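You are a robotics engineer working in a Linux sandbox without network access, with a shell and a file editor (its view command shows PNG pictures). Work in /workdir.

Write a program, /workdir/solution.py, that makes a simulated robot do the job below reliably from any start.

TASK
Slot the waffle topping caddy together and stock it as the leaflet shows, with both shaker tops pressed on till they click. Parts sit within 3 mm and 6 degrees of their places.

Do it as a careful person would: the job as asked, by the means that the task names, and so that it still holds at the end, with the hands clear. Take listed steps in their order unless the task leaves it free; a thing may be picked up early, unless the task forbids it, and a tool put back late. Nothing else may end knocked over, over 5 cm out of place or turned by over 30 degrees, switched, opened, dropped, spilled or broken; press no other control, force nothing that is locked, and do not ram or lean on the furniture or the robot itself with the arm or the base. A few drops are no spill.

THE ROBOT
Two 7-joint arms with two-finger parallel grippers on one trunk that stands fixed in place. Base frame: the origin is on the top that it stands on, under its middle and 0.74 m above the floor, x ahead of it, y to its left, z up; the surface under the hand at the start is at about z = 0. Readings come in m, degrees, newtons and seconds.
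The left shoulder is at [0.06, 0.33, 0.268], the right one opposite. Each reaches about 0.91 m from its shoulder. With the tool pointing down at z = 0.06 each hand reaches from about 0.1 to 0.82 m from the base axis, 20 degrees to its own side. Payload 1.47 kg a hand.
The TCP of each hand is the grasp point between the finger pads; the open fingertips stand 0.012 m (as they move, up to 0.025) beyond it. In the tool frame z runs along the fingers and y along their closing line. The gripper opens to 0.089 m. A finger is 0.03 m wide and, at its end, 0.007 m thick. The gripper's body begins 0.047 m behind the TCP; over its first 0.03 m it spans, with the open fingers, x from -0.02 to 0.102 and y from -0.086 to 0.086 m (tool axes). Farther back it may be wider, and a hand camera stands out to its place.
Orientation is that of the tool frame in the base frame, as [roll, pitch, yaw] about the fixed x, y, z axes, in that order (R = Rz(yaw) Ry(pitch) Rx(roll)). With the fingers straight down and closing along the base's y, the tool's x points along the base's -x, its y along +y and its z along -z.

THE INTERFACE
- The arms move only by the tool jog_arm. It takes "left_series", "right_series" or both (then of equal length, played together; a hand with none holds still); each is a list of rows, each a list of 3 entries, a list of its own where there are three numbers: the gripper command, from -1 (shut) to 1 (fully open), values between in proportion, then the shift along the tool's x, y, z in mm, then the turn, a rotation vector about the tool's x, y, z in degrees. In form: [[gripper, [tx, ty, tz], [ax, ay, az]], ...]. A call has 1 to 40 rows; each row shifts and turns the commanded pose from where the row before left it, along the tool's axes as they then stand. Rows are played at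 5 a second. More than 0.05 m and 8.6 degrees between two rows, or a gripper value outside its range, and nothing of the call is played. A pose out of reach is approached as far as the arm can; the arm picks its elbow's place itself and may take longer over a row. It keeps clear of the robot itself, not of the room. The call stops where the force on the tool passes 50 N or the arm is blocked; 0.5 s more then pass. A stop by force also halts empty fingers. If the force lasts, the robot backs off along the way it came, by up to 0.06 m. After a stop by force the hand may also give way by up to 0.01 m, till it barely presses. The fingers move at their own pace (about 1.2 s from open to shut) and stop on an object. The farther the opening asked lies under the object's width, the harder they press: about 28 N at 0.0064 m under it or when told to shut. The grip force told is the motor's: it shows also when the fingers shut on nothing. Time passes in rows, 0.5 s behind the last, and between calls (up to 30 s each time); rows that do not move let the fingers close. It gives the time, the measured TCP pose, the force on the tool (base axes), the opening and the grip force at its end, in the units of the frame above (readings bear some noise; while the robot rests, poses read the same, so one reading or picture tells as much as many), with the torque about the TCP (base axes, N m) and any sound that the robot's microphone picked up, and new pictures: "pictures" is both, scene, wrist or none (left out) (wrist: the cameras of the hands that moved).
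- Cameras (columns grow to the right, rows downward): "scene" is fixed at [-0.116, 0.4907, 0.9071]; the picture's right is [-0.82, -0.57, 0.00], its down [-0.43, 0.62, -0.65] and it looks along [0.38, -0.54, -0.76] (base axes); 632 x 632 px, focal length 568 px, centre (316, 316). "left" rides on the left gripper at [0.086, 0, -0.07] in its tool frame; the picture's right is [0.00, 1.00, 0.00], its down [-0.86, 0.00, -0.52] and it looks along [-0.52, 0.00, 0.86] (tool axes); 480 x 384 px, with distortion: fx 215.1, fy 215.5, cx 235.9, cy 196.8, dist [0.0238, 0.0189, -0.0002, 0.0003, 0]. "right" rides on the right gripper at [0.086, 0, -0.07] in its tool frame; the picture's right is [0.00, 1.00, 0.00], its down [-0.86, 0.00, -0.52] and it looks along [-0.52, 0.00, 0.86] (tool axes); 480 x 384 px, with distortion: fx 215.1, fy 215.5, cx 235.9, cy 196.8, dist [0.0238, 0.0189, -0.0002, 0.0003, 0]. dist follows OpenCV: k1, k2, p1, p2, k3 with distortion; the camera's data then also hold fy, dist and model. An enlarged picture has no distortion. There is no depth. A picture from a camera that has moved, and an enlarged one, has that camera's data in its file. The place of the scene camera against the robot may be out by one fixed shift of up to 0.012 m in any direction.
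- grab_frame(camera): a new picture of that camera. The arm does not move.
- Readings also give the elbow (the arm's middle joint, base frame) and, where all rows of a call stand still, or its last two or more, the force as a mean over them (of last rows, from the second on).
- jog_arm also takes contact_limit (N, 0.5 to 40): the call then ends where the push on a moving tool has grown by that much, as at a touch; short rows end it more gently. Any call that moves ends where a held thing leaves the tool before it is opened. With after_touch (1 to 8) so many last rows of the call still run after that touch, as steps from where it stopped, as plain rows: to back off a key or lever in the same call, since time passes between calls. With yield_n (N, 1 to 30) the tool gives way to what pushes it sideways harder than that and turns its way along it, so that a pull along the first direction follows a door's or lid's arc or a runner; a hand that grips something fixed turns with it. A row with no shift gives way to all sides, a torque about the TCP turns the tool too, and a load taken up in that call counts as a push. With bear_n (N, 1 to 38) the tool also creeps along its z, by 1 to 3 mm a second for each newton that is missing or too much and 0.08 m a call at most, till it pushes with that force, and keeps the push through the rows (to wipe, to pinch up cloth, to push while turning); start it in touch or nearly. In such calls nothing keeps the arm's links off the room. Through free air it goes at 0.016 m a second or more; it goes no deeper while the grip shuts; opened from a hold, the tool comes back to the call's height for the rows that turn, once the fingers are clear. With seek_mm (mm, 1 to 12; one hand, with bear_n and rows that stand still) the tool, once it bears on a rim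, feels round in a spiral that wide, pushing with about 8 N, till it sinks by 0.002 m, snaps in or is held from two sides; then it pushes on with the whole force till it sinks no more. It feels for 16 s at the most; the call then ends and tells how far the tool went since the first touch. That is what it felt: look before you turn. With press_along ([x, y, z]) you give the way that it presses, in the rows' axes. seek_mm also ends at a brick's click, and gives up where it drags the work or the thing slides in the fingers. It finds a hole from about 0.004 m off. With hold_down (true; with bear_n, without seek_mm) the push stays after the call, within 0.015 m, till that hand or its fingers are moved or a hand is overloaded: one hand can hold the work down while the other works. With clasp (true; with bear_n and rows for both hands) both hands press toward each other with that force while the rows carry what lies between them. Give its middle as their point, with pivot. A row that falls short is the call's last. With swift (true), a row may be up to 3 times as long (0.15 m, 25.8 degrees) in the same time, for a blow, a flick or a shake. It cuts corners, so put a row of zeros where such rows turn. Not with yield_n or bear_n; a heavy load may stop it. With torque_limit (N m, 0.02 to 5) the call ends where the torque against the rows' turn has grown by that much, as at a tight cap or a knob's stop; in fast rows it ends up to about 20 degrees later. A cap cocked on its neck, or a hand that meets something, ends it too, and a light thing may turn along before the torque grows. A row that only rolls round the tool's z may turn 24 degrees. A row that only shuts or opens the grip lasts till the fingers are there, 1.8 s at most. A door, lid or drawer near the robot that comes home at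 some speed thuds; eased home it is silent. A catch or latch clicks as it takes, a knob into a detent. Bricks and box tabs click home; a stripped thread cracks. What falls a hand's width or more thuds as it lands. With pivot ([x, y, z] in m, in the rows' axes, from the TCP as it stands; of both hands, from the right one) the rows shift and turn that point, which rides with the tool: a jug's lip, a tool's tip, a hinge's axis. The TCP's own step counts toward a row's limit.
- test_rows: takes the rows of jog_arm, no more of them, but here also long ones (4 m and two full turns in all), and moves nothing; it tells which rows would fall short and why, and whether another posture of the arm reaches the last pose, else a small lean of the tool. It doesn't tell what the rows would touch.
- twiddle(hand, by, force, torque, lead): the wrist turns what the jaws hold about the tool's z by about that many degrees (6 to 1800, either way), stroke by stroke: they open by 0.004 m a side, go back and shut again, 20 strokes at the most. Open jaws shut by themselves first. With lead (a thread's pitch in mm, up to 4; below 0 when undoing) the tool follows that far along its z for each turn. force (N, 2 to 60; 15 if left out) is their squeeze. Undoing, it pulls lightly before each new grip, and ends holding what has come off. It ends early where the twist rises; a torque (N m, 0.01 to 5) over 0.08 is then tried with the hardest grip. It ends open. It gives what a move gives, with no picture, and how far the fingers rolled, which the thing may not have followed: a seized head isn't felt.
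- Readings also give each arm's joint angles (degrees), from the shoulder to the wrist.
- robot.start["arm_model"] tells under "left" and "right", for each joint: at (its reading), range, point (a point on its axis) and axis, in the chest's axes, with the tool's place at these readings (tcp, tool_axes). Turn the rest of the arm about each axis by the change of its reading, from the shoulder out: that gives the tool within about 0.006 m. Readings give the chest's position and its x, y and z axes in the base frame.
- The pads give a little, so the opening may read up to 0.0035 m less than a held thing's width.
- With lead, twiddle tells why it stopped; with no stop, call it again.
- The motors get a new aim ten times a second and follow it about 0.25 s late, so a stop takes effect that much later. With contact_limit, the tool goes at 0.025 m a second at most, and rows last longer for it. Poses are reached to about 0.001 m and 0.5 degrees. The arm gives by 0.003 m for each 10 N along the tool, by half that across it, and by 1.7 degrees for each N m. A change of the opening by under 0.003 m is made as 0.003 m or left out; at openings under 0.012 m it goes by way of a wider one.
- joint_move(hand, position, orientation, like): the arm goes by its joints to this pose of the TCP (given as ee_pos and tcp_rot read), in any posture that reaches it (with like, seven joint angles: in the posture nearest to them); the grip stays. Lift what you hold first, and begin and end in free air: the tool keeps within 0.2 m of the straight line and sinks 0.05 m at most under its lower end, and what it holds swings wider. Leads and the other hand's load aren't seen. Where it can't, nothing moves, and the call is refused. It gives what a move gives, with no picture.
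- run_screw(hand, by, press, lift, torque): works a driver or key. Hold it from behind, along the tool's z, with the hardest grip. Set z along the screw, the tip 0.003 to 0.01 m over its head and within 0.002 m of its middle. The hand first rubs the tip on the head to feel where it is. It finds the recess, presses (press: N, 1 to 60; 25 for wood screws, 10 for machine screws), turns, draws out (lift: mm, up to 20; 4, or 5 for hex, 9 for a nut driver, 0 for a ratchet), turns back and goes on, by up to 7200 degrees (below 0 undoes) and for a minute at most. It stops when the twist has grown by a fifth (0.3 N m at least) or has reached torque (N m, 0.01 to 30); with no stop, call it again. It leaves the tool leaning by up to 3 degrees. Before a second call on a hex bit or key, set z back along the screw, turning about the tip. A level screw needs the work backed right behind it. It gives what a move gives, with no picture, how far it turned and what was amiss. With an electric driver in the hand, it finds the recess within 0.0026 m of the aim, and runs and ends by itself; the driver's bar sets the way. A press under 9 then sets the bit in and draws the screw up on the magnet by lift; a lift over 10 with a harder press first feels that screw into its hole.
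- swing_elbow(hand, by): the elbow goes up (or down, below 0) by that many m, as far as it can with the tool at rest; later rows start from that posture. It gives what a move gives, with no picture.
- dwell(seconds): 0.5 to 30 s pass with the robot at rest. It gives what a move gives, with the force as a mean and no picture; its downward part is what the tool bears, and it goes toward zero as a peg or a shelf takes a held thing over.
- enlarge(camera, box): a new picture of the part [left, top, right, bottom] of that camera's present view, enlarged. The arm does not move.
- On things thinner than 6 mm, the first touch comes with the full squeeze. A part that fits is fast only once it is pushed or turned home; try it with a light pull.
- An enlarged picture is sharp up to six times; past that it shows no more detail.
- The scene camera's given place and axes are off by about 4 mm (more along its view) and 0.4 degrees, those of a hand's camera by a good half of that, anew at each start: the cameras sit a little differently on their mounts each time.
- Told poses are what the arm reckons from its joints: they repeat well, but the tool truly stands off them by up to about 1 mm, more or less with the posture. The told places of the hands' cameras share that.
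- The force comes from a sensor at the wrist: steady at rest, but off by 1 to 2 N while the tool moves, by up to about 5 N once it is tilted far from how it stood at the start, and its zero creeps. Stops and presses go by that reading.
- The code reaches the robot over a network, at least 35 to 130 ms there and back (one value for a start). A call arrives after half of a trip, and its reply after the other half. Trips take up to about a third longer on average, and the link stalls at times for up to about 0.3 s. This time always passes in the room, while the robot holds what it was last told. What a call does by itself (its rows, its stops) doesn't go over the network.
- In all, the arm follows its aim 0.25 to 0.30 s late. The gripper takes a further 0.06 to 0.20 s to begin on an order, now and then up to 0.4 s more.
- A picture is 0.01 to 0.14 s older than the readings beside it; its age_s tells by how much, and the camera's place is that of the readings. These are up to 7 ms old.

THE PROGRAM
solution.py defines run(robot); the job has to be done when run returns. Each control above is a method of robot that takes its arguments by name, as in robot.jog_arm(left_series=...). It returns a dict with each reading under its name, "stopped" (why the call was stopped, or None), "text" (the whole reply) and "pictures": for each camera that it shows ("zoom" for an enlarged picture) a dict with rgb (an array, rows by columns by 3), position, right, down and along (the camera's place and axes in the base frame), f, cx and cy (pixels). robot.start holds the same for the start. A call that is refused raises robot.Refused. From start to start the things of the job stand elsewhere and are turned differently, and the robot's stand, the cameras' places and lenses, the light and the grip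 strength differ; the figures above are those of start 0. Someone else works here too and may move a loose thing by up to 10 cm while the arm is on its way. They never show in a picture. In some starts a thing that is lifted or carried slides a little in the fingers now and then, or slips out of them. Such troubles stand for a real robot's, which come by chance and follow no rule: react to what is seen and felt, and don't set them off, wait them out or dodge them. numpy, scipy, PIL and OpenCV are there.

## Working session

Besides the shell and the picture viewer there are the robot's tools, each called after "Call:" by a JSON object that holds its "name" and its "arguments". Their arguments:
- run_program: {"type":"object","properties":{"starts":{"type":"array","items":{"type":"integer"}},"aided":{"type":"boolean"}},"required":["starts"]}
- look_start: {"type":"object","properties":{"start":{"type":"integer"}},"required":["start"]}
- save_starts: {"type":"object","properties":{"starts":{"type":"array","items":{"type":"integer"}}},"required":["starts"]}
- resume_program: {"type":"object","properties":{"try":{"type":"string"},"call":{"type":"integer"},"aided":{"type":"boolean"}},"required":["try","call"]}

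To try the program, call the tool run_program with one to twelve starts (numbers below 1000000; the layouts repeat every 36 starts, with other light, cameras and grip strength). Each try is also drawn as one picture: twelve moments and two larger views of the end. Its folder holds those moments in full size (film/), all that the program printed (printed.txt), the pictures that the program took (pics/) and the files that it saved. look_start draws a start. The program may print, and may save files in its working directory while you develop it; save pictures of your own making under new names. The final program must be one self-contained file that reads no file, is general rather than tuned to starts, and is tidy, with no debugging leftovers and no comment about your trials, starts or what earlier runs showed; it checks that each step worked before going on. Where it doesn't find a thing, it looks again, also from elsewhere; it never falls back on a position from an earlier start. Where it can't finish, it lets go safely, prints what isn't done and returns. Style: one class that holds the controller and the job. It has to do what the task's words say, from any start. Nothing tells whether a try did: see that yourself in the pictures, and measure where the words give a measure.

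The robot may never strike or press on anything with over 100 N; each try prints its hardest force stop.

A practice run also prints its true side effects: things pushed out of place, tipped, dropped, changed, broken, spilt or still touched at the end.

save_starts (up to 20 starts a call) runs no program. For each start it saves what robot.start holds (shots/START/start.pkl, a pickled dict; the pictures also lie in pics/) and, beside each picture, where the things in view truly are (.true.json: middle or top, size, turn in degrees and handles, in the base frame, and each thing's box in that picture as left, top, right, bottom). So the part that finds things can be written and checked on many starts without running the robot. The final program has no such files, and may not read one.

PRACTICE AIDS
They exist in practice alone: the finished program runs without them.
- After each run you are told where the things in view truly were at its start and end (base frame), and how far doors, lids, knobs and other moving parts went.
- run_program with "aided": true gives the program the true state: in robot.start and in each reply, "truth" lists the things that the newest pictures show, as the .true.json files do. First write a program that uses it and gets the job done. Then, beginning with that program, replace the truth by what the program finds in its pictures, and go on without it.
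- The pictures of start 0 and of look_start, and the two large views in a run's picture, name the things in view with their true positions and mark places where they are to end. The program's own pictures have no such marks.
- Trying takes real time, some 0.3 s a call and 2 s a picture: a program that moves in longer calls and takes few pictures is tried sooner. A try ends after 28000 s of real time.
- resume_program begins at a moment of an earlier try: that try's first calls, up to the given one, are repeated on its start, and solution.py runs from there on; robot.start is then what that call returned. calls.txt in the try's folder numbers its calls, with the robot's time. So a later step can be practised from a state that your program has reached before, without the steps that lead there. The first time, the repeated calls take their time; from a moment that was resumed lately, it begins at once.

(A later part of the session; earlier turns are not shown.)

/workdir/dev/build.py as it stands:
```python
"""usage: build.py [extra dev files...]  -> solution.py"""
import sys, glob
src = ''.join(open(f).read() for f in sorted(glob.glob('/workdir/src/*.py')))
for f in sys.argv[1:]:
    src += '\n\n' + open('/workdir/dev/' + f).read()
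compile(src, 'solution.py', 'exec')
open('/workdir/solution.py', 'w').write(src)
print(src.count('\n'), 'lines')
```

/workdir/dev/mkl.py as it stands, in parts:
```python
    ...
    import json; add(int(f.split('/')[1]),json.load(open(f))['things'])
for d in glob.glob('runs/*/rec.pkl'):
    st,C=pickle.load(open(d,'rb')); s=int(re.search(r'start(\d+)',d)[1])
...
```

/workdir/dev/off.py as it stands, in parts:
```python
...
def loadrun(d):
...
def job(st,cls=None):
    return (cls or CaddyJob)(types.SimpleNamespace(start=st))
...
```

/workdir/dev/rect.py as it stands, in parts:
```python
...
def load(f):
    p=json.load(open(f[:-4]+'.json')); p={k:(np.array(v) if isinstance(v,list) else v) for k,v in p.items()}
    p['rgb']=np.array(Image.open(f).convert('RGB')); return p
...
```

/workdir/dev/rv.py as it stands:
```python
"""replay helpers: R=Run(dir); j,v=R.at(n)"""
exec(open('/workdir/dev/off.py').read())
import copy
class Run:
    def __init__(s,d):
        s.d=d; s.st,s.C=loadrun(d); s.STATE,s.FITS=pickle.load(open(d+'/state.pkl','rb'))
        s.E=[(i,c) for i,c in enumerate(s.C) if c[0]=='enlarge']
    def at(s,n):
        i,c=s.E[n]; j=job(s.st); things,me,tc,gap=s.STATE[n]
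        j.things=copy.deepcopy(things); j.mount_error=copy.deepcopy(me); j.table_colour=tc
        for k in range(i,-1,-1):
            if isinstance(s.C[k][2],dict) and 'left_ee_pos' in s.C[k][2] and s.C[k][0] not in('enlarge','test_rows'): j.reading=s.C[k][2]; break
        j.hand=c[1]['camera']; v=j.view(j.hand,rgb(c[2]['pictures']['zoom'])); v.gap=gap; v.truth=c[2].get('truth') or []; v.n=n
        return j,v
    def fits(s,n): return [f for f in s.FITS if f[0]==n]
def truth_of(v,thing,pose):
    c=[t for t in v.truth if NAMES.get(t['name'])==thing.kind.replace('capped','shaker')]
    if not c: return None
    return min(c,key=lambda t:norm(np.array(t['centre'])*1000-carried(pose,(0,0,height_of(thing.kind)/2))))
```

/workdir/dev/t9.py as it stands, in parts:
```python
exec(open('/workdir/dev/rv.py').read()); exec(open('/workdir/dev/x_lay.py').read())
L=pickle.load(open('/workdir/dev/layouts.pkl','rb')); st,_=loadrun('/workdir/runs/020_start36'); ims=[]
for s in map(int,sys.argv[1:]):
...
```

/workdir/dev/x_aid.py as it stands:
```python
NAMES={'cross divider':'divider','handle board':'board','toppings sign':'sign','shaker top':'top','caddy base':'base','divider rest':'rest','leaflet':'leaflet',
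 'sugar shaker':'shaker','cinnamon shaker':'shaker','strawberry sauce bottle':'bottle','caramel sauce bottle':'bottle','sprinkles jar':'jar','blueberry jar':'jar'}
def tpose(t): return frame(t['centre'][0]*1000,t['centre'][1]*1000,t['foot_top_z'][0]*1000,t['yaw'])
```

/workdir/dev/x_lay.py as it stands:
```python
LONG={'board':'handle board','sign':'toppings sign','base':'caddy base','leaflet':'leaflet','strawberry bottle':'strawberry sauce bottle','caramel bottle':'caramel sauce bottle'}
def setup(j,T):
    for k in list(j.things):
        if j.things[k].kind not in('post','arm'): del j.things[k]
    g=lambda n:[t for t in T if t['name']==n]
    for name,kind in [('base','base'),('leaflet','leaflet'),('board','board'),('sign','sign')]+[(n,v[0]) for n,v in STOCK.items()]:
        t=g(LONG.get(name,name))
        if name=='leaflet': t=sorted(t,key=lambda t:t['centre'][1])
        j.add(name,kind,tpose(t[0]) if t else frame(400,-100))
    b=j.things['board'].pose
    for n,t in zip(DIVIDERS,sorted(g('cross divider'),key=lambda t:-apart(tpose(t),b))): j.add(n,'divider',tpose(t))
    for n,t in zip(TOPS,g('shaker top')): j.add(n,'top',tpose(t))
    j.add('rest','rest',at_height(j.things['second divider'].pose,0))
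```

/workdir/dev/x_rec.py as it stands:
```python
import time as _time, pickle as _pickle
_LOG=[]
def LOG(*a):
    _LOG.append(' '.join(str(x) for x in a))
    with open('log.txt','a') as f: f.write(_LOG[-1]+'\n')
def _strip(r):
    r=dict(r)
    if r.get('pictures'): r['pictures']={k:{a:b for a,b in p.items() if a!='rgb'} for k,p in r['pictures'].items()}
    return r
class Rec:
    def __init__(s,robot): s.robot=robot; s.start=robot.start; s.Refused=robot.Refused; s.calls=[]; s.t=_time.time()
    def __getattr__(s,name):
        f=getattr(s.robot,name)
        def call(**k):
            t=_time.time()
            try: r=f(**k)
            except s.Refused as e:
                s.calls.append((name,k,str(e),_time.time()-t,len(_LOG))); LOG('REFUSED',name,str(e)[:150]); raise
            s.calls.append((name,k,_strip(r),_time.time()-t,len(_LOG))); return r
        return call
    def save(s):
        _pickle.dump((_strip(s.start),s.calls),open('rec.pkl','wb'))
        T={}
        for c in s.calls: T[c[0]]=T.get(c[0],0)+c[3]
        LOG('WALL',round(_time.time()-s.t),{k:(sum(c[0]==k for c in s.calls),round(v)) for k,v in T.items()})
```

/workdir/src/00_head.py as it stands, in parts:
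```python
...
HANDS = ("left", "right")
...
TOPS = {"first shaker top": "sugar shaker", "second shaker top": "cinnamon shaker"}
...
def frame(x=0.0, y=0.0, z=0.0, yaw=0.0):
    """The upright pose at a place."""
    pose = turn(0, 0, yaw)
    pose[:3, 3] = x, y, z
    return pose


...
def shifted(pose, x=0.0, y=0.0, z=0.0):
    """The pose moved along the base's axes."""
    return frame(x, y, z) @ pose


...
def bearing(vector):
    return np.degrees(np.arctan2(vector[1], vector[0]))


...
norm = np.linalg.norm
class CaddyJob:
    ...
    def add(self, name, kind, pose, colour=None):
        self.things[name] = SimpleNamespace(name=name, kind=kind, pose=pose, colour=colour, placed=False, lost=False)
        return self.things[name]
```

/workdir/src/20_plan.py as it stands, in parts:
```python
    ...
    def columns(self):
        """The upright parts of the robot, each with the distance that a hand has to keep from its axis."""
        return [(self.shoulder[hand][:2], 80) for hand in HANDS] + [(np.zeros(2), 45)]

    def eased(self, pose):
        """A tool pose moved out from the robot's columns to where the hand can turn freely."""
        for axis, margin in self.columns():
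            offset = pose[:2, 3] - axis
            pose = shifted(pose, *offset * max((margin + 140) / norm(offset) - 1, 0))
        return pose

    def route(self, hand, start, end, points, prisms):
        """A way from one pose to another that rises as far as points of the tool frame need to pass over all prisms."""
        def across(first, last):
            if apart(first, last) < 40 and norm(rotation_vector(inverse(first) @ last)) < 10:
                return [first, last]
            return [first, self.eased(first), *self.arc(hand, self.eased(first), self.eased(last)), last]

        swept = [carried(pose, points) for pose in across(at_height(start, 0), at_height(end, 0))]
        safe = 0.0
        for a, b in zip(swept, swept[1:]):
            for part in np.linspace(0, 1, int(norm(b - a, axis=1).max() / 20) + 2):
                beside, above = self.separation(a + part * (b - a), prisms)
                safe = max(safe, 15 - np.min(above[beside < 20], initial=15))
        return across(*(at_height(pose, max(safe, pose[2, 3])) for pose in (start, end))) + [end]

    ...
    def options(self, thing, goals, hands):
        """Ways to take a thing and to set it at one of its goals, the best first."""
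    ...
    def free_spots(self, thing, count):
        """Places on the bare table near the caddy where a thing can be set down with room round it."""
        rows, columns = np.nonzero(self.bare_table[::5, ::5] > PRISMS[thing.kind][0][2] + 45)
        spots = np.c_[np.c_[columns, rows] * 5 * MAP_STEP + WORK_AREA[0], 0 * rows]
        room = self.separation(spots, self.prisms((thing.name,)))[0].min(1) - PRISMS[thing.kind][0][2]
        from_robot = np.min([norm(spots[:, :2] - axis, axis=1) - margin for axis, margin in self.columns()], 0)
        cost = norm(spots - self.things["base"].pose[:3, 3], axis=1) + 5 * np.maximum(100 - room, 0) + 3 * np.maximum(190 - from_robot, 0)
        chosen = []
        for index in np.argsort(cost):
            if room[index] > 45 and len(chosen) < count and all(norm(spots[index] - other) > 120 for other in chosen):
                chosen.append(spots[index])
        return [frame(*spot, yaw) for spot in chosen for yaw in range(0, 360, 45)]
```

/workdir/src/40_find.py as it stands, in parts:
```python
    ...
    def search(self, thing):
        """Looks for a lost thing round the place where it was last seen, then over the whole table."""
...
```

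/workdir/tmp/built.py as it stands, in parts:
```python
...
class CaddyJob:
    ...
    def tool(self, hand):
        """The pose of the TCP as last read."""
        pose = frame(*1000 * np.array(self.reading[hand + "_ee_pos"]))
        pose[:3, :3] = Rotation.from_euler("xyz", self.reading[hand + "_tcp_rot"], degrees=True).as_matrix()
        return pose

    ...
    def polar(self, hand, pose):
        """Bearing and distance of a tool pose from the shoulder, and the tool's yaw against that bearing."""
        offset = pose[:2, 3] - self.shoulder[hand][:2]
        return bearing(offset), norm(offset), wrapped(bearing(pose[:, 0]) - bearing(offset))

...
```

```bash
cd /workdir && cat runs/021_*/log.txt | grep -v REFUSED | grep -v "^LAY [0-9]* $" | sort -k2 -n | cut -c1-260
```

```text
-3342 [4, 10, 16, 22, 28, 34]
-7101 [5, 11, 17, 23, 29, 35]
-7302 [0, 6, 12, 18, 24, 30]
-798 [3, 9, 15, 21, 27, 33]
242 [2, 8, 14, 20, 26, 32]
260 [1, 7, 13, 19, 25, 31]
LAY 0 blueberry jar l4/l0 n7; sprinkles jar l5/l10 n12
LAY 1 FREE second shaker top r19/l30 n7
LAY 2 strawberry bottle l4/l0 n7; first shaker top r9/l0 n15
LAY 4 cinnamon shaker l6/l0 n7
LAY 5 sugar shaker l6/l0 n7
LAY 6 FREE first shaker top l12/l10 n4; FREE second shaker top r14/l20 n5; second shaker top None n0; FREE second shaker top None n0; then None
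LAY 7 FREE second shaker top r14/l20 n4; FREE sign l4/l0 n5
LAY 10 second shaker top l13/l20 n34
LAY 11 first divider l16/l30 n18
LAY 14 blueberry jar l9/l20 n17
LAY 15 sign l9/l20 n27
LAY 17 FREE second shaker top r15/l30 n4
LAY 19 strawberry bottle l6/l10 n22; sign r10/l20 n12
LAY 22 FREE first divider l2/l0 n5; first divider r11/l-20 n7; sign None n13; FREE sign None n25; then None
LAY 23 caramel bottle l8/l20 n23
LAY 30 blueberry jar l7/l10 n11
LAY 34 FREE first shaker top r13/l20 n4
WALL 284 {'joint_move': (22, 181), 'jog_arm': (18, 40), 'test_rows': (52, 42)}
WALL 320 {'jog_arm': (25, 56), 'joint_move': (32, 212), 'test_rows': (61, 27)}
WALL 323 {'jog_arm': (23, 50), 'joint_move': (29, 215), 'test_rows': (66, 34)}
WALL 346 {'jog_arm': (25, 54), 'joint_move': (32, 239), 'test_rows': (75, 32)}
WALL 373 {'jog_arm': (27, 68), 'joint_move': (36, 246), 'test_rows': (77, 36)}
WALL 408 {'jog_arm': (25, 50), 'joint_move': (37, 270), 'test_rows': (98, 65)}
```

```bash
cd /workdir && python - <<'EOF'
exec(open('/workdir/dev/rv.py').read()); exec(open('/workdir/dev/x_lay.py').read())
L=pickle.load(open('/workdir/dev/layouts.pkl','rb')); st,_=loadrun('/workdir/runs/020_start36')
j=job(st); setup(j,L[6]); j.bare_table=np.zeros((431,243)); j.bare_table[30:400,50:180]=200
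for n in TOPS:
    th=j.things[n]; S=j.free_spots(th,3); print([s[:2,3] for s in S[::8]]); o=j.options(th,S,HANDS)[0]; print(o.hand,o.cost,o.goal[:2,3]); th.pose=o.goal
print(j.things['base'].pose[:2,3],j.things['leaflet'].pose[:2,3])
setup(j,L[22]); th=j.things['sign']; print(th.pose[:2,3],bearing(th.pose[:,0]))
for o in j.options(th,j.free_spots(th,3)[:1],HANDS)[:12]: print(o.hand,round(o.cost,1),o.spin,o.lean,np.round(j.polar(o.hand,th.pose@frame(yaw=o.spin)@o.grasp)))
st,C=pickle.load(open('/workdir/runs/021_start4/rec.pkl','rb')) if 0 else (0,0)
for d in glob.glob('/workdir/runs/021*'):
    if 'LAY 22' in open(d+'/log.txt').read():
        st,C=pickle.load(open(d+'/rec.pkl','rb')); k=[i for i,l in enumerate(open(d+'/log.txt').read().split('\n')) if l.startswith('LAY 22')][0]
        T=[c for c in C if c[4]==k][-38:-25]
        for c in T: print(c[0],list(c[1])[0],len(list(c[1].values())[0]),c[2]['text'][:200].replace('\n',' ') if c[0]=='test_rows' else '')
EOF
```

```text
[array([ 410., -140.]), array([ 270., -560.]), array([ 470., -400.])]
left 11.997348461466318 [ 410. -140.]
[array([ 270., -560.]), array([ 470., -400.]), array([ 330., -340.])]
right 13.832301918682077 [ 330. -340.]
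[ 318. -342.] [ 675. -592.]
[ 51. 117.] 92.99999999999999
right 7.7 0 0 [ 91. 447.   2.]
left 12.1 0 0 [ -92.  213. -175.]
right 14.5 0 10 [ 91. 452.   2.]
joint_move hand 4 
joint_move hand 5 
jog_arm right_series 1 
test_rows right_series 4 every row is in reach
test_rows right_series 13 right hand would fall short: row 6 (row 6: the arm would meet the other arm; short by 0.022 m and 0.0 degrees; another posture of the arm reaches the last pose)
test_rows right_series 13 right hand would fall short: row 6 (row 6: the arm would meet the other arm; short by 0.022 m and 0.0 degrees; another posture of the arm reaches the last pose)
test_rows right_series 13 right hand would fall short: row 6 (row 6: the arm would meet the other arm; short by 0.022 m and 0.0 degrees; another posture of the arm reaches the last pose)
test_rows right_series 13 right hand would fall short: row 6 (row 6: the arm would meet the other arm; short by 0.022 m and 0.0 degrees; another posture of the arm reaches the last pose)
test_rows right_series 13 right hand would fall short: row 6 (row 6: the arm would meet the other arm; short by 0.022 m and 0.0 degrees; another posture of the arm reaches the last pose)
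test_rows right_series 13 right hand would fall short: row 6 (row 6: the arm would meet the other arm; short by 0.022 m and 0.0 degrees; another posture of the arm reaches the last pose)
test_rows right_series 12 right hand would fall short: row 6, 7, 8 (row 6: the arm would meet the other arm; short by 0.026 m and 0.0 degrees; another posture of the arm reaches the last pose)
test_rows right_series 12 right hand would fall short: row 6, 7, 8, 9 (row 6: the arm would meet the other arm; short by 0.026 m and 0.0 degrees; another posture of the arm reaches the last pose)
test_rows right_series 12 right hand would fall short: row 6, 7, 8, 9 (row 6: the arm would meet the other arm; short by 0.014 m and 0.0 degrees; another posture of the arm reaches the last pose)
```

```bash
cd /workdir && python - <<'EOF'
exec(open('/workdir/dev/rv.py').read())
st,C=pickle.load(open('/workdir/runs/020_start36/rec.pkl','rb')); j=job(loadrun('/workdir/runs/020_start36')[0]); seen=set()
for c in C:
    if c[0]=='joint_move' and isinstance(c[2],dict):
        h=c[1]['hand']; j.reading=c[2]; az,r,tw=j.polar(h,j.tool(h)); e=np.array(c[2][h+'_elbow'])*1000-j.shoulder[h]; u=np.array([np.cos(np.radians(az)),np.sin(np.radians(az))])
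        k=(round(r/40),round(j.tool(h)[2,3]/40),round(j.tool(h)[2,0]*5))
        if k not in seen: seen.add(k); print(h,round(az),round(r),round(j.tool(h)[2,3]),'lean',round(np.degrees(np.arcsin(j.tool(h)[2,0]))),'elbow out',round(e[:2]@u),'side',round(e[1]*u[0]-e[0]*u[1]),'z',round(e[2]),c[2][h+'_joint angles'])
EOF
```

```text
right -115 450 420 lean 0 elbow out 38 side -1 z 295 [-110.7, -2.8, -4.2, 88.4, -0.2, 94.5, 0.1]
left 20 360 420 lean 14 elbow out -110 side 2 z 277 [-19.1, -31.9, -0.5, 118.7, -0.4, 79.3, 0.3]
left -15 450 420 lean 20 elbow out -50 side 8 z 293 [20.2, -19.9, -4.1, 112.0, -1.8, 68.0, 1.4]
left -75 300 420 lean 5 elbow out -127 side -8 z 269 [72.5, -35.4, 1.6, 117.9, 1.1, 92.5, -1.1]
right 0 331 420 lean 8 elbow out -112 side 0 z 276 [0.1, -32.2, 0.0, 116.7, -0.1, 87.6, 0.0]
right -140 330 420 lean 8 elbow out -113 side -13 z 275 [-135.0, -32.5, -3.1, 116.9, -1.9, 87.5, 2.2]
right 57 413 370 lean 0 elbow out -11 side 1 z 298 [54.9, -12.2, 1.7, 106.5, 0.3, 85.7, -0.4]
left -9 453 370 lean 0 elbow out 30 side -1 z 296 [5.9, -4.5, 3.2, 98.7, 0.4, 85.8, -0.5]
left -19 366 371 lean 0 elbow out -58 side -1 z 292 [17.8, -21.3, 0.8, 114.7, 0.4, 86.4, -0.4]
left 115 451 420 lean 0 elbow out 39 side 0 z 295 [-112.8, -2.6, -2.2, 88.1, -0.3, 94.5, 0.2]
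right 59 260 370 lean 0 elbow out -154 side -2 z 255 [59.7, -41.2, -0.2, 128.5, -0.3, 92.9, 0.0]
right 14 260 370 lean 0 elbow out -154 side 1 z 254 [13.5, -41.5, 0.2, 128.7, 0.0, 92.7, 0.0]
right 29 323 370 lean 0 elbow out -96 side 0 z 282 [29.1, -29.0, 0.1, 120.7, -0.1, 88.5, 0.1]
right 48 480 370 lean 6 elbow out 33 side 4 z 296 [35.1, -4.0, 12.5, 99.3, 0.7, 79.1, -0.6]
left -81 480 370 lean 7 elbow out 70 side -1 z 289 [71.1, 3.5, 13.8, 89.2, -6.6, 90.3, 115.1]
left -77 480 370 lean 18 elbow out 23 side -12 z 297 [66.1, -5.8, 18.2, 102.9, -15.9, 76.5, 72.3]
```

```bash
cd /workdir && cat > dev/ed.py <<'EOF'
def sub(p,a,b):
    p='/workdir/'+(p if '/' in p else 'src/'+p); s=open(p).read(); assert s.count(a)==1,(p,s.count(a),a); open(p,'w').write(s.replace(a,b))
def between(p,a,b,new):
    p='/workdir/'+(p if '/' in p else 'src/'+p); s=open(p).read(); i=s.index(a); k=s.index(b,i+1) if b else len(s); open(p,'w').write(s[:i]+new+s[k:])
EOF
python - <<'EOF'
exec(open('/workdir/dev/ed.py').read())
between('20_plan.py','    def eased','    def route','''    def eased(self, pose):
        """A tool pose moved out from the robot's columns to the nearest place where the hand can turn freely."""
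        shifts = np.mgrid[0:201:10, -200:201:10].reshape(2, -1).T
        free = np.all([norm(pose[:2, 3] + shifts - axis, axis=1) > margin + 140 for axis, margin in self.columns()], 0)
        return shifted(pose, *shifts[np.argmin(norm(shifts, axis=1) + 1000 * ~free)])

''')
sub('20_plan.py','''        cost = norm(spots - self.things["base"].pose[:3, 3], axis=1) + 5''','''        from_base = norm(spots - self.things["base"].pose[:3, 3], axis=1)
        cost = from_base + 5''')
sub('20_plan.py','if room[index] > 45 and len','if room[index] > 45 and from_base[index] > 150 and len')
EOF
python dev/build.py x_rec.py x_aid.py x5.py
```

```text
1393 lines
```

Call:
{"name": "run_program", "arguments": {"starts": [37,38,40,41,42,43,44,45,58,70], "aided": true}}

```text
start 37: the program ran to its end; ended at 793 s after 532 calls; force stops 0; side effects: none; picture: runs/022_start37/film.png
truly, at the start (base frame, m): cross divider middle [0.146, -0.027, 0.028], turned -87.0 degrees; cross divider middle [0.201, -0.024, 0.028], turned -87.0 degrees; handle board middle [0.256, -0.021, 0.072], turned -87.0 degrees; toppings sign middle [0.447, -0.266, 0.022], turned 27.0 degrees; sugar shaker middle [0.53, -0.72, 0.043], turned -23.0 degrees; cinnamon shaker middle [0.39, -0.465, 0.043], turned -96.0 degrees; strawberry sauce bottle middle [0.286, -0.694, 0.065], turned -106.0 degrees; caramel sauce bottle middle [0.415, -0.54, 0.065], turned 41.0 degrees; sprinkles jar middle [0.318, -0.787, 0.044], turned 149.0 degrees; blueberry jar middle [0.492, -0.611, 0.044], turned -77.0 degrees; shaker top middle [0.081, -0.539, 0.009], turned -113.0 degrees; shaker top middle [0.065, -0.426, 0.009], turned 146.0 degrees; divider rest middle [0.201, -0.024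, 0.011], turned -87.0 degrees; caddy base middle [0.316, -0.316, 0.024], turned -84.0 degrees; scrap tray middle [0.367, 0.258, 0.015], turned -84.0 degrees
truly, at the end (base frame, m): cross divider middle [0.313, -0.285, 0.031], turned -174.0 degrees; cross divider middle [0.319, -0.35, 0.031], turned -174.0 degrees; handle board middle [0.316, -0.317, 0.075], turned 96.0 degrees; toppings sign middle [0.316, -0.318, 0.15], turned -84.0 degrees; sugar shaker middle [0.278, -0.255, 0.051], turned -32.0 degrees; cinnamon shaker middle [0.293, -0.385, 0.051], turned 164.0 degrees; strawberry sauce bottle middle [0.341, -0.249, 0.073], turned -42.0 degrees; caramel sauce bottle middle [0.354, -0.378, 0.073], turned 128.0 degrees; sprinkles jar middle [0.285, -0.32, 0.052], turned 38.0 degrees; blueberry jar middle [0.348, -0.314, 0.052], turned -27.0 degrees; shaker top middle [0.278, -0.255, 0.092], turned -8.0 degrees; shaker top middle [0.293, -0.385, 0.092], turned 110.0 degrees

start 38: the program ran to its end; ended at 819 s after 572 calls; force stops 0; side effects: none; picture: runs/022_start38/film.png
truly, at the start (base frame, m): cross divider middle [0.258, 0.465, 0.028], turned -73.0 degrees; cross divider middle [0.311, 0.481, 0.028], turned -73.0 degrees; handle board middle [0.364, 0.497, 0.072], turned -73.0 degrees; toppings sign middle [0.508, 0.396, 0.022], turned -130.0 degrees; sugar shaker middle [0.086, -0.063, 0.043], turned 97.0 degrees; cinnamon shaker middle [0.484, 0.256, 0.043], turned 34.0 degrees; caramel sauce bottle middle [0.087, -0.22, 0.065], turned -145.0 degrees; sprinkles jar middle [0.322, -0.002, 0.044], turned -141.0 degrees; blueberry jar middle [0.384, -0.206, 0.044], turned -90.0 degrees; shaker top middle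 [0.385, 0.135, 0.009], turned -131.0 degrees; shaker top middle [0.336, -0.094, 0.009], turned 31.0 degrees; leaflet middle [0.578, -0.101, 0.133], turned -94.0 degrees; caddy base middle [0.266, 0.203, 0.024], turned -94.0 degrees; divider rest middle [0.311, 0.481, 0.011], turned -73.0 degrees
truly, at the end (base frame, m): cross divider middle [0.27, 0.235, 0.031], turned 176.0 degrees; cross divider middle [0.265, 0.17, 0.031], turned 175.0 degrees; handle board middle [0.267, 0.202, 0.075], turned 85.0 degrees; toppings sign middle [0.267, 0.202, 0.15], turned 85.0 degrees; sugar shaker middle [0.241, 0.271, 0.051], turned -43.0 degrees; cinnamon shaker middle [0.23, 0.139, 0.051], turned -136.0 degrees; strawberry sauce bottle middle [0.304, 0.265, 0.073], turned -127.0 degrees; caramel sauce bottle middle [0.293, 0.134, 0.073], turned 166.0 degrees; sprinkles jar middle [0.237, 0.206, 0.052], turned -10.0 degrees; blueberry jar middle [0.299, 0.2, 0.052], turned -34.0 degrees; shaker top middle [0.23, 0.139, 0.092], turned 104.0 degrees; shaker top middle [0.241, 0.271, 0.092], turned 161.0 degrees

start 40: the program ran to its end; ended at 752 s after 499 calls; force stops 0; side effects: none; picture: runs/022_start40/film.png
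truly, at the start (base frame, m): cross divider middle [0.34, 0.315, 0.028], turned -74.0 degrees; cross divider middle [0.393, 0.33, 0.028], turned -74.0 degrees; handle board middle [0.446, 0.346, 0.072], turned -74.0 degrees; toppings sign middle [0.192, 0.214, 0.022], turned -112.0 degrees; sugar shaker middle [0.379, -0.165, 0.043], turned 22.0 degrees; cinnamon shaker middle [0.182, -0.182, 0.043], turned 112.0 degrees; strawberry sauce bottle middle [0.377, -0.248, 0.065], turned 157.0 degrees; caramel sauce bottle middle [0.368, -0.35, 0.065], turned 50.0 degrees; sprinkles jar middle [0.28, -0.268, 0.044], turned -106.0 degrees; blueberry jar middle [0.496, 0.072, 0.044], turned -18.0 degrees; shaker top middle [0.261, -0.168, 0.009], turned 105.0 degrees; shaker top middle [0.103, -0.157, 0.009], turned -91.0 degrees; divider rest middle [0.393, 0.33, 0.011], turned -74.0 degrees; caddy base middle [0.301, 0.024, 0.024], turned -91.0 degrees; scrap tray middle [0.425, 0.586, 0.015], turned -91.0 degrees; leaflet middle [0.628, -0.264, 0.133], turned -91.0 degrees
truly, at the end (base frame, m): cross divider middle [0.302, 0.056, 0.031], turned -1.0 degrees; cross divider middle [0.301, -0.01, 0.031], turned -1.0 degrees; handle board middle [0.301, 0.023, 0.075], turned -91.0 degrees; toppings sign middle [0.301, 0.024, 0.15], turned -92.0 degrees; sugar shaker middle [0.272, 0.09, 0.051], turned 141.0 degrees; cinnamon shaker middle [0.269, -0.043, 0.051], turned -129.0 degrees; strawberry sauce bottle middle [0.335, 0.088, 0.073], turned 95.0 degrees; caramel sauce bottle middle [0.331, -0.043, 0.073], turned 78.0 degrees; sprinkles jar middle [0.27, 0.025, 0.052], turned 57.0 degrees; blueberry jar middle [0.334, 0.023, 0.052], turned -5.0 degrees; shaker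 top middle [0.272, 0.09, 0.092], turned -152.0 degrees; shaker top middle [0.269, -0.043, 0.092], turned 162.0 degrees

start 41: the program ran to its end; ended at 750 s after 509 calls; force stops 0; side effects: none; picture: runs/022_start41/film.png
truly, at the start (base frame, m): cross divider middle [0.434, 0.118, 0.028], turned -46.0 degrees; cross divider middle [0.473, 0.156, 0.028], turned -46.0 degrees; handle board middle [0.512, 0.195, 0.072], turned -46.0 degrees; cinnamon shaker middle [0.19, -0.487, 0.043], turned -89.0 degrees; strawberry sauce bottle middle [0.498, -0.467, 0.065], turned 25.0 degrees; caramel sauce bottle middle [0.448, -0.065, 0.065], turned 5.0 degrees; sprinkles jar middle [0.269, -0.404, 0.044], turned 77.0 degrees; blueberry jar middle [0.498, -0.227, 0.044], turned -84.0 degrees; shaker top middle [0.41, -0.248, 0.009], turned -46.0 degrees; shaker top middle [0.322, -0.3, 0.009], turned 91.0 degrees; divider rest middle [0.473, 0.156, 0.011], turned -46.0 degrees; caddy base middle [0.31, -0.103, 0.024], turned -85.0 degrees; leaflet middle [0.668, -0.351, 0.133], turned -85.0 degrees
truly, at the end (base frame, m): cross divider middle [0.306, -0.071, 0.031], turned -175.0 degrees; cross divider middle [0.313, -0.136, 0.031], turned 5.0 degrees; handle board middle [0.309, -0.104, 0.075], turned -84.0 degrees; toppings sign middle [0.112, -0.071, 0.022], turned -46.0 degrees; sugar shaker middle [0.093, -0.193, 0.043], turned -101.0 degrees; cinnamon shaker middle [0.19, -0.487, 0.043], turned -89.0 degrees; strawberry sauce bottle middle [0.477, -0.334, 0.024], turned -3.0 degrees; caramel sauce bottle middle [0.448, -0.065, 0.065], turned 5.0 degrees; sprinkles jar middle [0.269, -0.404, 0.044], turned 77.0 degrees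; blueberry jar middle [0.342, -0.1, 0.052], turned 128.0 degrees; shaker top middle [0.41, -0.248, 0.009], turned -46.0 degrees; shaker top middle [0.322, -0.3, 0.009], turned 91.0 degrees
Stopped, as all attempts with the strawberry bottle failed. Not done: strawberry bottle, caramel bottle, sprinkles jar, sugar shaker, cinnamon shaker, first shaker top, second shaker top, sign.

start 42: the program ran to its end; ended at 755 s after 495 calls; force stops 0; side effects: none; picture: runs/022_start42/film.png
truly, at the start (base frame, m): cross divider middle [0.167, -0.053, 0.028], turned -98.0 degrees; cross divider middle [0.222, -0.06, 0.028], turned -98.0 degrees; handle board middle [0.276, -0.068, 0.072], turned -98.0 degrees; toppings sign middle [0.576, -0.231, 0.022], turned 96.0 degrees; sugar shaker middle [0.532, -0.738, 0.043], turned -173.0 degrees; cinnamon shaker middle [0.386, -0.506, 0.043], turned 7.0 degrees; strawberry sauce bottle middle [0.464, -0.283, 0.065], turned 64.0 degrees; caramel sauce bottle middle [0.4, -0.711, 0.065], turned -5.0 degrees; sprinkles jar middle [0.485, -0.566, 0.044], turned 161.0 degrees; shaker top middle [0.145, -0.254, 0.009], turned 33.0 degrees; shaker top middle [0.192, -0.325, 0.009], turned -2.0 degrees; leaflet middle [0.675, -0.592, 0.133], turned -85.0 degrees; divider rest middle [0.222, -0.06, 0.011], turned -98.0 degrees; caddy base middle [0.318, -0.342, 0.024], turned -85.0 degrees; scrap tray middle [0.377, 0.23, 0.015], turned -85.0 degrees
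truly, at the end (base frame, m): cross divider middle [0.315, -0.31, 0.031], turned -175.0 degrees; cross divider middle [0.321, -0.375, 0.031], turned -175.0 degrees; handle board middle [0.318, -0.343, 0.075], turned 95.0 degrees; toppings sign middle [0.318, -0.343, 0.15], turned -85.0 degrees; sugar shaker middle [0.281, -0.281, 0.051], turned 177.0 degrees; cinnamon shaker middle [0.293, -0.41, 0.051], turned -96.0 degrees; strawberry sauce bottle middle [0.344, -0.275, 0.073], turned 68.0 degrees; caramel sauce bottle middle [0.355, -0.404, 0.073], turned 60.0 degrees; sprinkles jar middle [0.287, -0.344, 0.052], turned 32.0 degrees; blueberry jar middle [0.349, -0.339, 0.052], turned -164.0 degrees; shaker top middle [0.293, -0.41, 0.092], turned -158.0 degrees; shaker top middle [0.281, -0.281, 0.092], turned 33.0 degrees

start 43: the program ran to its end; ended at 848 s after 553 calls; force stops 0; side effects: none; picture: runs/022_start43/film.png
truly, at the start (base frame, m): cross divider middle [0.166, 0.064, 0.028], turned -73.0 degrees; cross divider middle [0.219, 0.08, 0.028], turned -73.0 degrees; handle board middle [0.271, 0.096, 0.072], turned -73.0 degrees; toppings sign middle [0.155, -0.224, 0.022], turned 6.0 degrees; sugar shaker middle [0.457, -0.22, 0.043], turned 51.0 degrees; cinnamon shaker middle [0.42, -0.304, 0.043], turned -89.0 degrees; strawberry sauce bottle middle [0.409, -0.104, 0.065], turned -180.0 degrees; caramel sauce bottle middle [0.341, -0.425, 0.065], turned -81.0 degrees; sprinkles jar middle [0.334, -0.593, 0.044], turned 31.0 degrees; blueberry jar middle [0.224, -0.356, 0.044], turned 10.0 degrees; shaker top middle [0.076, -0.456, 0.009], turned 98.0 degrees; shaker top middle [0.145, -0.425, 0.009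], turned 97.0 degrees; caddy base middle [0.291, -0.145, 0.024], turned -88.0 degrees; divider rest middle [0.219, 0.08, 0.011], turned -73.0 degrees; leaflet middle [0.62, -0.354, 0.133], turned -84.0 degrees
truly, at the end (base frame, m): cross divider middle [0.288, -0.113, 0.031], turned -178.0 degrees; cross divider middle [0.291, -0.178, 0.031], turned -177.0 degrees; handle board middle [0.29, -0.146, 0.075], turned -87.0 degrees; toppings sign middle [0.29, -0.146, 0.15], turned -87.0 degrees; sugar shaker middle [0.254, -0.082, 0.051], turned 84.0 degrees; cinnamon shaker middle [0.26, -0.212, 0.051], turned 139.0 degrees; strawberry sauce bottle middle [0.318, -0.078, 0.073], turned -178.0 degrees; caramel sauce bottle middle [0.324, -0.208, 0.073], turned -79.0 degrees; sprinkles jar middle [0.259, -0.147, 0.052], turned -102.0 degrees; blueberry jar middle [0.32, -0.143, 0.052], turned -3.0 degrees; shaker top middle [0.254, -0.082, 0.092], turned -19.0 degrees; shaker top middle [0.26, -0.212, 0.092], turned 100.0 degrees

start 44: the program ran to its end; ended at 800 s after 526 calls; force stops 0; side effects: none; picture: runs/022_start44/film.png
truly, at the start (base frame, m): cross divider middle [0.226, 0.277, 0.028], turned -95.0 degrees; cross divider middle [0.281, 0.273, 0.028], turned -95.0 degrees; handle board middle [0.336, 0.268, 0.072], turned -95.0 degrees; toppings sign middle [0.606, 0.089, 0.022], turned -123.0 degrees; sugar shaker middle [0.126, -0.135, 0.043], turned 160.0 degrees; cinnamon shaker middle [0.163, -0.005, 0.043], turned 166.0 degrees; strawberry sauce bottle middle [0.361, -0.266, 0.065], turned 98.0 degrees; caramel sauce bottle middle [0.111, -0.217, 0.065], turned -74.0 degrees; sprinkles jar middle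 [0.485, -0.201, 0.044], turned -109.0 degrees; blueberry jar middle [0.29, -0.198, 0.044], turned -129.0 degrees; shaker top middle [0.431, 0.135, 0.009], turned -80.0 degrees; shaker top middle [0.456, 0.013, 0.009], turned 90.0 degrees; leaflet middle [0.646, -0.212, 0.133], turned -85.0 degrees; caddy base middle [0.305, -0.018, 0.024], turned -84.0 degrees; divider rest middle [0.281, 0.273, 0.011], turned -95.0 degrees
truly, at the end (base frame, m): cross divider middle [0.302, 0.015, 0.031], turned -174.0 degrees; cross divider middle [0.309, -0.05, 0.031], turned -174.0 degrees; handle board middle [0.305, -0.018, 0.075], turned -84.0 degrees; toppings sign middle [0.306, -0.017, 0.15], turned 96.0 degrees; sugar shaker middle [0.267, 0.043, 0.051], turned 45.0 degrees; cinnamon shaker middle [0.281, -0.086, 0.051], turned 22.0 degrees; strawberry sauce bottle middle [0.33, 0.05, 0.073], turned 90.0 degrees; caramel sauce bottle middle [0.344, -0.079, 0.073], turned -114.0 degrees; sprinkles jar middle [0.274, -0.021, 0.052], turned -73.0 degrees; blueberry jar middle [0.337, -0.014, 0.052], turned 116.0 degrees; shaker top middle [0.281, -0.086, 0.092], turned 166.0 degrees; shaker top middle [0.267, 0.043, 0.092], turned -24.0 degrees

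start 45: the program ran to its end; ended at 989 s after 651 calls; force stops 0; side effects: none; picture: runs/022_start45/film.png
truly, at the start (base frame, m): cross divider middle [0.288, 0.217, 0.028], turned -58.0 degrees; cross divider middle [0.335, 0.246, 0.028], turned -58.0 degrees; handle board middle [0.382, 0.275, 0.072], turned -58.0 degrees; toppings sign middle [0.17, 0.204, 0.022], turned -132.0 degrees; sugar shaker middle [0.353, -0.226, 0.043], turned -26.0 degrees; cinnamon shaker middle [0.369, 0.086, 0.043], turned -175.0 degrees; strawberry sauce bottle middle [0.349, -0.457, 0.065], turned 73.0 degrees; caramel sauce bottle middle [0.444, -0.211, 0.065], turned 39.0 degrees; sprinkles jar middle [0.474, 0.01, 0.044], turned -29.0 degrees; blueberry jar middle [0.26, -0.154, 0.044], turned 106.0 degrees; shaker top middle [0.391, -0.042, 0.009], turned -17.0 degrees; shaker top middle [0.087, -0.213, 0.009], turned 30.0 degrees; leaflet middle [0.61, -0.255, 0.133], turned -85.0 degrees; divider rest middle [0.335, 0.246, 0.011], turned -58.0 degrees; caddy base middle [0.26, 0.015, 0.024], turned -86.0 degrees
truly, at the end (base frame, m): cross divider middle [0.258, 0.046, 0.031], turned 4.0 degrees; cross divider middle [0.263, -0.019, 0.031], turned 4.0 degrees; handle board middle [0.26, 0.014, 0.075], turned -86.0 degrees; toppings sign middle [0.26, 0.015, 0.15], turned -86.0 degrees; sugar shaker middle [0.224, 0.078, 0.051], turned 143.0 degrees; cinnamon shaker middle [0.233, -0.054, 0.051], turned 10.0 degrees; strawberry sauce bottle middle [0.287, 0.082, 0.073], turned 107.0 degrees; caramel sauce bottle middle [0.296, -0.049, 0.073], turned -17.0 degrees; sprinkles jar middle [0.229, 0.011, 0.052], turned 65.0 degrees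; blueberry jar middle [0.292, 0.017, 0.052], turned -160.0 degrees; shaker top middle [0.224, 0.078, 0.092], turned 91.0 degrees; shaker top middle [0.233, -0.054, 0.092], turned -160.0 degrees
Stopped, as all attempts with the sign failed. Not done: sign.

start 58: the program ran to its end; ended at 440 s after 294 calls; force stops 0; side effects: none; picture: runs/022_start58/film.png
truly, at the start (base frame, m): cross divider middle [0.179, 0.352, 0.028], turned -87.0 degrees; cross divider middle [0.234, 0.355, 0.028], turned -87.0 degrees; handle board middle [0.289, 0.357, 0.072], turned -87.0 degrees; sugar shaker middle [0.397, -0.156, 0.043], turned -81.0 degrees; cinnamon shaker middle [0.386, 0.011, 0.043], turned 79.0 degrees; strawberry sauce bottle middle [0.261, -0.304, 0.065], turned 146.0 degrees; caramel sauce bottle middle [0.312, -0.381, 0.065], turned -14.0 degrees; sprinkles jar middle [0.343, -0.08, 0.044], turned -54.0 degrees; blueberry jar middle [0.473, 0.078, 0.044], turned -10.0 degrees; shaker top middle [0.329, -0.206, 0.009], turned 145.0 degrees; shaker top middle [0.121, 0.006, 0.009], turned -9.0 degrees; leaflet middle [0.621, -0.179, 0.133], turned -83.0 degrees; caddy base middle [0.257, 0.062, 0.024], turned -83.0 degrees; divider rest middle [0.234, 0.355, 0.011], turned -87.0 degrees; scrap tray middle [0.302, 0.636, 0.015], turned -83.0 degrees
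truly, at the end (base frame, m): cross divider middle [0.255, 0.095, 0.031], turned 6.0 degrees; cross divider middle [0.271, 0.359, 0.028], turned -88.0 degrees; handle board middle [0.327, 0.365, 0.072], turned -87.0 degrees; cinnamon shaker middle [0.386, 0.011, 0.043], turned 79.0 degrees; caramel sauce bottle middle [0.312, -0.381, 0.065], turned -14.0 degrees; blueberry jar middle [0.473, 0.078, 0.044], turned -10.0 degrees; shaker top middle [0.121, 0.006, 0.009], turned -9.0 degrees
Stopped, as all attempts with the second divider failed. Not done: second divider, board, blueberry jar, strawberry bottle, caramel bottle, sprinkles jar, sugar shaker, cinnamon shaker, first shaker top, second shaker top, sign.

start 70: the program ran to its end; ended at 635 s after 483 calls; force stops 0; side effects: tc top0 on the floor; picture: runs/022_start70/film.png
truly, at the start (base frame, m): cross divider middle [0.232, -0.169, 0.028], turned -119.0 degrees; handle board middle [0.28, -0.195, 0.072], turned -119.0 degrees; toppings sign middle [0.167, -0.457, 0.022], turned -27.0 degrees; sugar shaker middle [0.391, -0.591, 0.043], turned 44.0 degrees; cinnamon shaker middle [0.504, -0.348, 0.043], turned -159.0 degrees; strawberry sauce bottle middle [0.477, -0.428, 0.065], turned -70.0 degrees; caramel sauce bottle middle [0.189, -0.551, 0.065], turned -114.0 degrees; sprinkles jar middle [0.441, -0.846, 0.044], turned 93.0 degrees; blueberry jar middle [0.411, -0.674, 0.044], turned 48.0 degrees; shaker top middle [0.192, -0.38, 0.009], turned -10.0 degrees; shaker top middle [0.269, -0.687, 0.009], turned -128.0 degrees; scrap tray middle [0.38, 0.158, 0.015], turned -86.0 degrees; divider rest middle [0.232, -0.169, 0.011], turned -119.0 degrees
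truly, at the end (base frame, m): cross divider middle [0.232, -0.169, 0.028], turned -119.0 degrees; handle board middle [0.28, -0.195, 0.072], turned -119.0 degrees; toppings sign middle [0.167, -0.457, 0.022], turned -27.0 degrees; sugar shaker middle [0.391, -0.591, 0.043], turned 44.0 degrees; cinnamon shaker middle [0.504, -0.348, 0.043], turned -159.0 degrees; strawberry sauce bottle middle [0.477, -0.428, 0.065], turned -70.0 degrees; caramel sauce bottle middle [0.189, -0.551, 0.065], turned -114.0 degrees; sprinkles jar middle [0.441, -0.846, 0.044], turned 93.0 degrees; blueberry jar middle [0.411, -0.674, 0.044], turned 48.0 degrees; shaker top middle [-0.201, -0.233, -0.731], turned 53.0 degrees; shaker top middle [0.269, -0.687, 0.009], turned -128.0 degrees
Stopped, as all attempts with the second shaker top failed. Not done: first divider, second divider, board, blueberry jar, strawberry bottle, caramel bottle, sprinkles jar, sugar shaker, cinnamon shaker, first shaker top, second shaker top, sign.
```

```bash
cd /workdir && python dev/sm.py 022 | cut -c1-250
```

```text
== 022_start37 done 14 taps 6 785 s ['1765']
   130 CAL left False [0.0, 0.0, 0.0] [0.0, 0.0, 0.0]
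   130 FREE second shaker top
   686 TROUBLE the second shaker top has moved
   690 SEARCH second shaker top
   cros 0.4,0.4 z8 | cros 0.6,-0.5 z8 | hand 0.0,0.0 z8 | topp 1.0,-0.1 z128 | suga -0.6,-0.0 z8 | cinn 0.2,1.3 z8 | stra -0.0,0.7 z8 | cara -0.4,0.1 z8 | spri -0.3,0.2 z8 | blue 0.4,0.8 z8 | shak -0.6,-0.0 z83 | shak 0.2,1.3 z83
== 022_start38 done 14 taps 5 810 s ['1843']
   cros 0.4,0.8 z8 | cros 0.6,0.3 z8 | hand 1.0,0.1 z8 | topp 1.0,0.1 z128 | suga -1.0,0.6 z8 | cinn 1.4,-1.1 z8 | stra 0.6,1.3 z8 | cara 2.0,-0.6 z8 | spri -0.9,1.2 z8 | blue 0.8,0.8 z8 | shak 1.4,-1.1 z83 | shak -1.0,0.6 z83
== 022_start40 done 14 taps 0 744 s ['1621']
   526 TROUBLE the cinnamon shaker has moved
   528 SEARCH cinnamon shaker
   cros 0.5,-0.6 z8 | cros 1.5,-0.4 z8 | hand 1.0,-1.0 z8 | topp 0.0,-1.0 z128 | suga -0.5,0.2 z8 | cinn 2.6,-0.5 z8!! | stra 0.4,0.6 z8 | cara 1.5,-1.1 z8 | spri -0.4,-0.7 z8 | blue 0.4,0.7 z8 | shak -0.5,0.2 z83 | shak 2.6,-0.5 z83!!
== 022_start41 done 4 taps 0 746 s ['1453']
   378   move {} ['heard: thud'] [-0.1, -0.1, -0.4] 245.5 stopped in row 14 (right hand): the held thing left the tool; the commanded
   378 TROUBLE the strawberry bottle slipped out of the right hand
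   380 SEARCH strawberry bottle
   438 TROUBLE the strawberry bottle can't be found
   440 SEARCH strawberry bottle
   499 TROUBLE the strawberry bottle can't be found
   501 SEARCH strawberry bottle
   561 TROUBLE the strawberry bottle can't be found
   563 SEARCH strawberry bottle
   625 TROUBLE the strawberry bottle can't be found
   628 SEARCH strawberry bottle
   686 TROUBLE the strawberry bottle can't be found
   688 SEARCH strawberry bottle
   746 TROUBLE the strawberry bottle can't be found
   PRINT Stopped, as all attempts with the strawberry bottle failed. Not done: strawberry bottle, caramel bottle, sprinkles jar, suga
== 022_start42 done 14 taps 4 747 s ['1672']
   124 CAL left False [0.0, 0.0, 0.0] [0.0, 0.0, 0.0]
   124 FREE first shaker top
   cros -0.6,-0.1 z8 | cros -0.4,0.2 z8 | hand 0.0,0.0 z8 | topp 0.0,0.0 z128 | suga 0.0,-0.2 z8 | cinn -0.4,0.6 z8 | stra -0.5,0.5 z8 | cara -1.0,0.2 z8 | spri -1.7,0.3 z8 | blue -1.3,-0.1 z8 | shak -0.4,0.6 z83 | shak 0.0,-0.2 z83
== 022_start43 done 14 taps 2 840 s ['1808']
   192 FREE second shaker top
   233 FREE sign
   569 TROUBLE the sugar shaker has moved
   571 SEARCH sugar shaker
   cros 0.4,-0.3 z8 | cros 0.5,-0.7 z8 | hand 1.0,-0.1 z8 | topp 1.0,-0.1 z128 | suga 0.2,-1.4 z8 | cinn 0.3,-2.2 z8 | stra -0.4,0.2 z8 | cara -0.3,-0.6 z8 | spri 0.4,0.2 z8 | blue -0.4,-1.2 z8 | shak 0.2,-1.4 z83 | shak 0.3,-2.2 z83
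== 022_start44 done 14 taps 4 792 s ['1680']
   471 TROUBLE the left hand missed the caramel bottle
   cros -0.6,0.5 z8 | cros -0.3,0.6 z8 | hand 0.0,0.0 z8 | topp -0.9,1.1 z128 | suga 0.4,-0.1 z8 | cinn 0.1,0.3 z8 | stra -0.0,0.7 z8 | cara -0.3,1.1 z8 | spri -0.3,0.2 z8 | blue -0.6,0.9 z8 | shak 0.1,0.3 z83 | shak 0.4,-0.1 z83
== 022_start45 done 13 taps 1 982 s ['2109']
   778 TROUBLE the sign isn't in its place
   PRINT Stopped, as all attempts with the sign failed. Not done: sign.
== 022_start58 done 1 taps 3 431 s ['887']
   196 FREE first divider
   327 TROUBLE the left arm fell short
   PRINT Stopped, as all attempts with the second divider failed. Not done: second divider, board, blueberry jar, strawberry bottle, 
== 022_start70 done 0 taps 0 630 s ['1198']
   119 CAL left False [0.0, 0.0, 0.0] [0.0, 0.0, 0.0]
   119 FREE second shaker top
   136 TROUBLE the second shaker top has moved
   140 SEARCH second shaker top
   152 FREE second shaker top
   171   move {} ['heard: thud, thud'] [-0.1, 0.1, 0.4] 127.0 stopped in row 24 (right hand): the held thing left the tool; the comma
   171 TROUBLE the second shaker top slipped out of the right hand
   172   move {} ['heard: thud'] [0.0, -0.3, 0.3] 126.9 
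   174 SEARCH second shaker top
   261 TROUBLE the second shaker top can't be found
   263 SEARCH second shaker top
   358 TROUBLE the second shaker top can't be found
   359 SEARCH second shaker top
   452 TROUBLE the second shaker top can't be found
   453 SEARCH second shaker top
   539 TROUBLE the second shaker top can't be found
   541 SEARCH second shaker top
   630 TROUBLE the second shaker top can't be found
   PRINT Stopped, as all attempts with the second shaker top failed. Not done: first divider, second divider, board, blueberry jar, s
```

```bash
cd /workdir
grep -B3 -m2 "TROUBLE.*sign" runs/022_start45/log.txt | cut -c1-130; echo; grep -B5 -m1 "TROUBLE" runs/022_start58/log.txt | cut -c1-130; echo; grep -B4 -A4 -m1 "TROUBLE" runs/022_start44/log.txt | cut -c1-130; echo; grep -B3 "DONE.* shaker$" runs/022_start4[03]/log.txt | grep "q1.00" | cut -c1-150; grep -h MISS runs/022_*/log.txt | python -c "
import sys,re,numpy as np,collections
D=collections.defaultdict(list)
for l in sys.stdin:
    m=re.search(r'MISS (.*?) (\[.*?\]) (\[.*?\])',l); D[m[1].split()[-1]].append(eval(m[2])+eval(m[3]))
for k,v in D.items(): v=np.array(v); print(k,len(v),'rms',np.sqrt((v**2).mean(0)).round(2),'max',np.abs(v).max(0))"
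```

```text
778  #134 r see base q0.76 d [0.1, -0.2, 0.0] [0.0, 0.0, 0.0] err [-0.1, 0.6, -0.0] 0.1
778  #135 r see sign q0.69 d [2.5, -0.3, 0.0] [0.0, 0.0, -0.2] err [1.5, -0.2, 0.0] -0.0
PRINT Trying again, as the sign isn't in its place.
778 TROUBLE RuntimeError: the sign isn't in its place
--
810  #141 r see base q0.69 d [0.3, 0.1, 0.0] [0.0, 0.0, -0.0] err [-0.3, 0.8, -0.0] 0.1
810  #142 r see sign q0.69 d [2.6, -0.3, 0.0] [0.0, 0.0, -0.7] err [0.4, -0.1, 0.0] -0.6
PRINT Trying again, as the sign isn't in its place.
810 TROUBLE RuntimeError: the sign isn't in its place

308 DONE first divider
321 CHOOSE second divider ('left', 6.6, 180, 'lean', 0) [272.0, 361.0]
321  #61 l see second divider q0.89 d [1.8, -1.1, 0.0] [0.0, 0.0, -0.2] err [-0.4, 0.4, 0.0] 0.3
323  #62 l see second divider q0.89 d [0.1, 0.0, 0.0] [0.0, 0.0, -0.0] err [-0.5, 0.4, 0.0] 0.3
PRINT Trying again, as the left arm fell short.
327 TROUBLE RuntimeError: the left arm fell short

454 CHOOSE caramel bottle ('left', 7.5, 45, 'lean', 0) [115.0, -214.0]
454  #87 l see caramel bottle q0.40 d [-3.5, -2.4, 0.0] [0.0, 0.0, 0.0] err [1.1, -0.4, -0.0]
468  #88 l see caramel bottle q0.40 d [0.5, 0.0, 0.0] [0.0, 0.0, 0.0] err [1.5, -0.1, 0.0]
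PRINT Trying again, as the left hand missed the caramel bottle.
471 TROUBLE RuntimeError: the left hand missed the caramel bottle
482 CHOOSE caramel bottle ('left', 7.4, 45, 'lean', -10) [112.0, -216.0]
482  #89 l see caramel bottle q0.40 d [-0.4, -0.0, 0.0] [0.0, 0.0, 0.0] err [1.1, -0.4, -0.2]
487  #90 l see caramel bottle q0.40 d [0.1, 0.3, 0.0] [0.0, 0.0, 0.0] err [1.4, -0.5, -0.2]
493  #91 l held caramel bottle q0.47 d [-3.4, 0.2, -0.9] [0.0, 0.4, -0.0] err [-2.1, -0.7, 1.3]

runs/022_start40/log.txt-644  #122 r see sugar shaker q1.00 d [-1.1, -0.6, 0.0] [0.0, 0.0, 0.0] err [-0.2, 0.6, 0.0]
runs/022_start40/log.txt-705  #132 l see cinnamon shaker q1.00 d [-0.3, 1.2, 0.0] [0.0, 0.0, 0.0] err [0.6, 0.5, -0.0]
runs/022_start43/log.txt-748  #134 r see sugar shaker q1.00 d [0.7, 0.4, 0.0] [0.0, 0.0, 0.0] err [0.1, -1.1, 0.0]
runs/022_start43/log.txt-808  #144 l see cinnamon shaker q1.00 d [0.6, 0.3, 0.0] [0.0, 0.0, -0.0] err [-0.4, -0.6, 0.0]
divider 17 rms [0.64 0.45 0.64 0.19 0.16 0.13] max [1.5 0.8 1.7 0.4 0.2 0.3]
board 8 rms [0.31 0.57 0.9  0.14 0.08 0.14] max [0.5 1.2 2.  0.2 0.1 0.2]
jar 15 rms [0.59 0.52 0.31 0.24 0.17 0.22] max [1.2 0.8 0.6 0.5 0.4 0.4]
bottle 14 rms [0.51 0.43 0.53 0.19 0.18 0.15] max [0.9 0.8 1.1 0.4 0.4 0.3]
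shaker 14 rms [0.51 0.4  0.36 0.22 0.17 0.24] max [1.1 0.7 0.8 0.4 0.3 0.5]
top 14 rms [0.41 0.34 1.4  0.17 0.13 0.18] max [1.1 0.5 1.7 0.3 0.3 0.3]
sign 13 rms [0.38 0.49 1.46 0.24 0.23 0.18] max [0.8 1.1 2.3 0.5 0.6 0.3]
```

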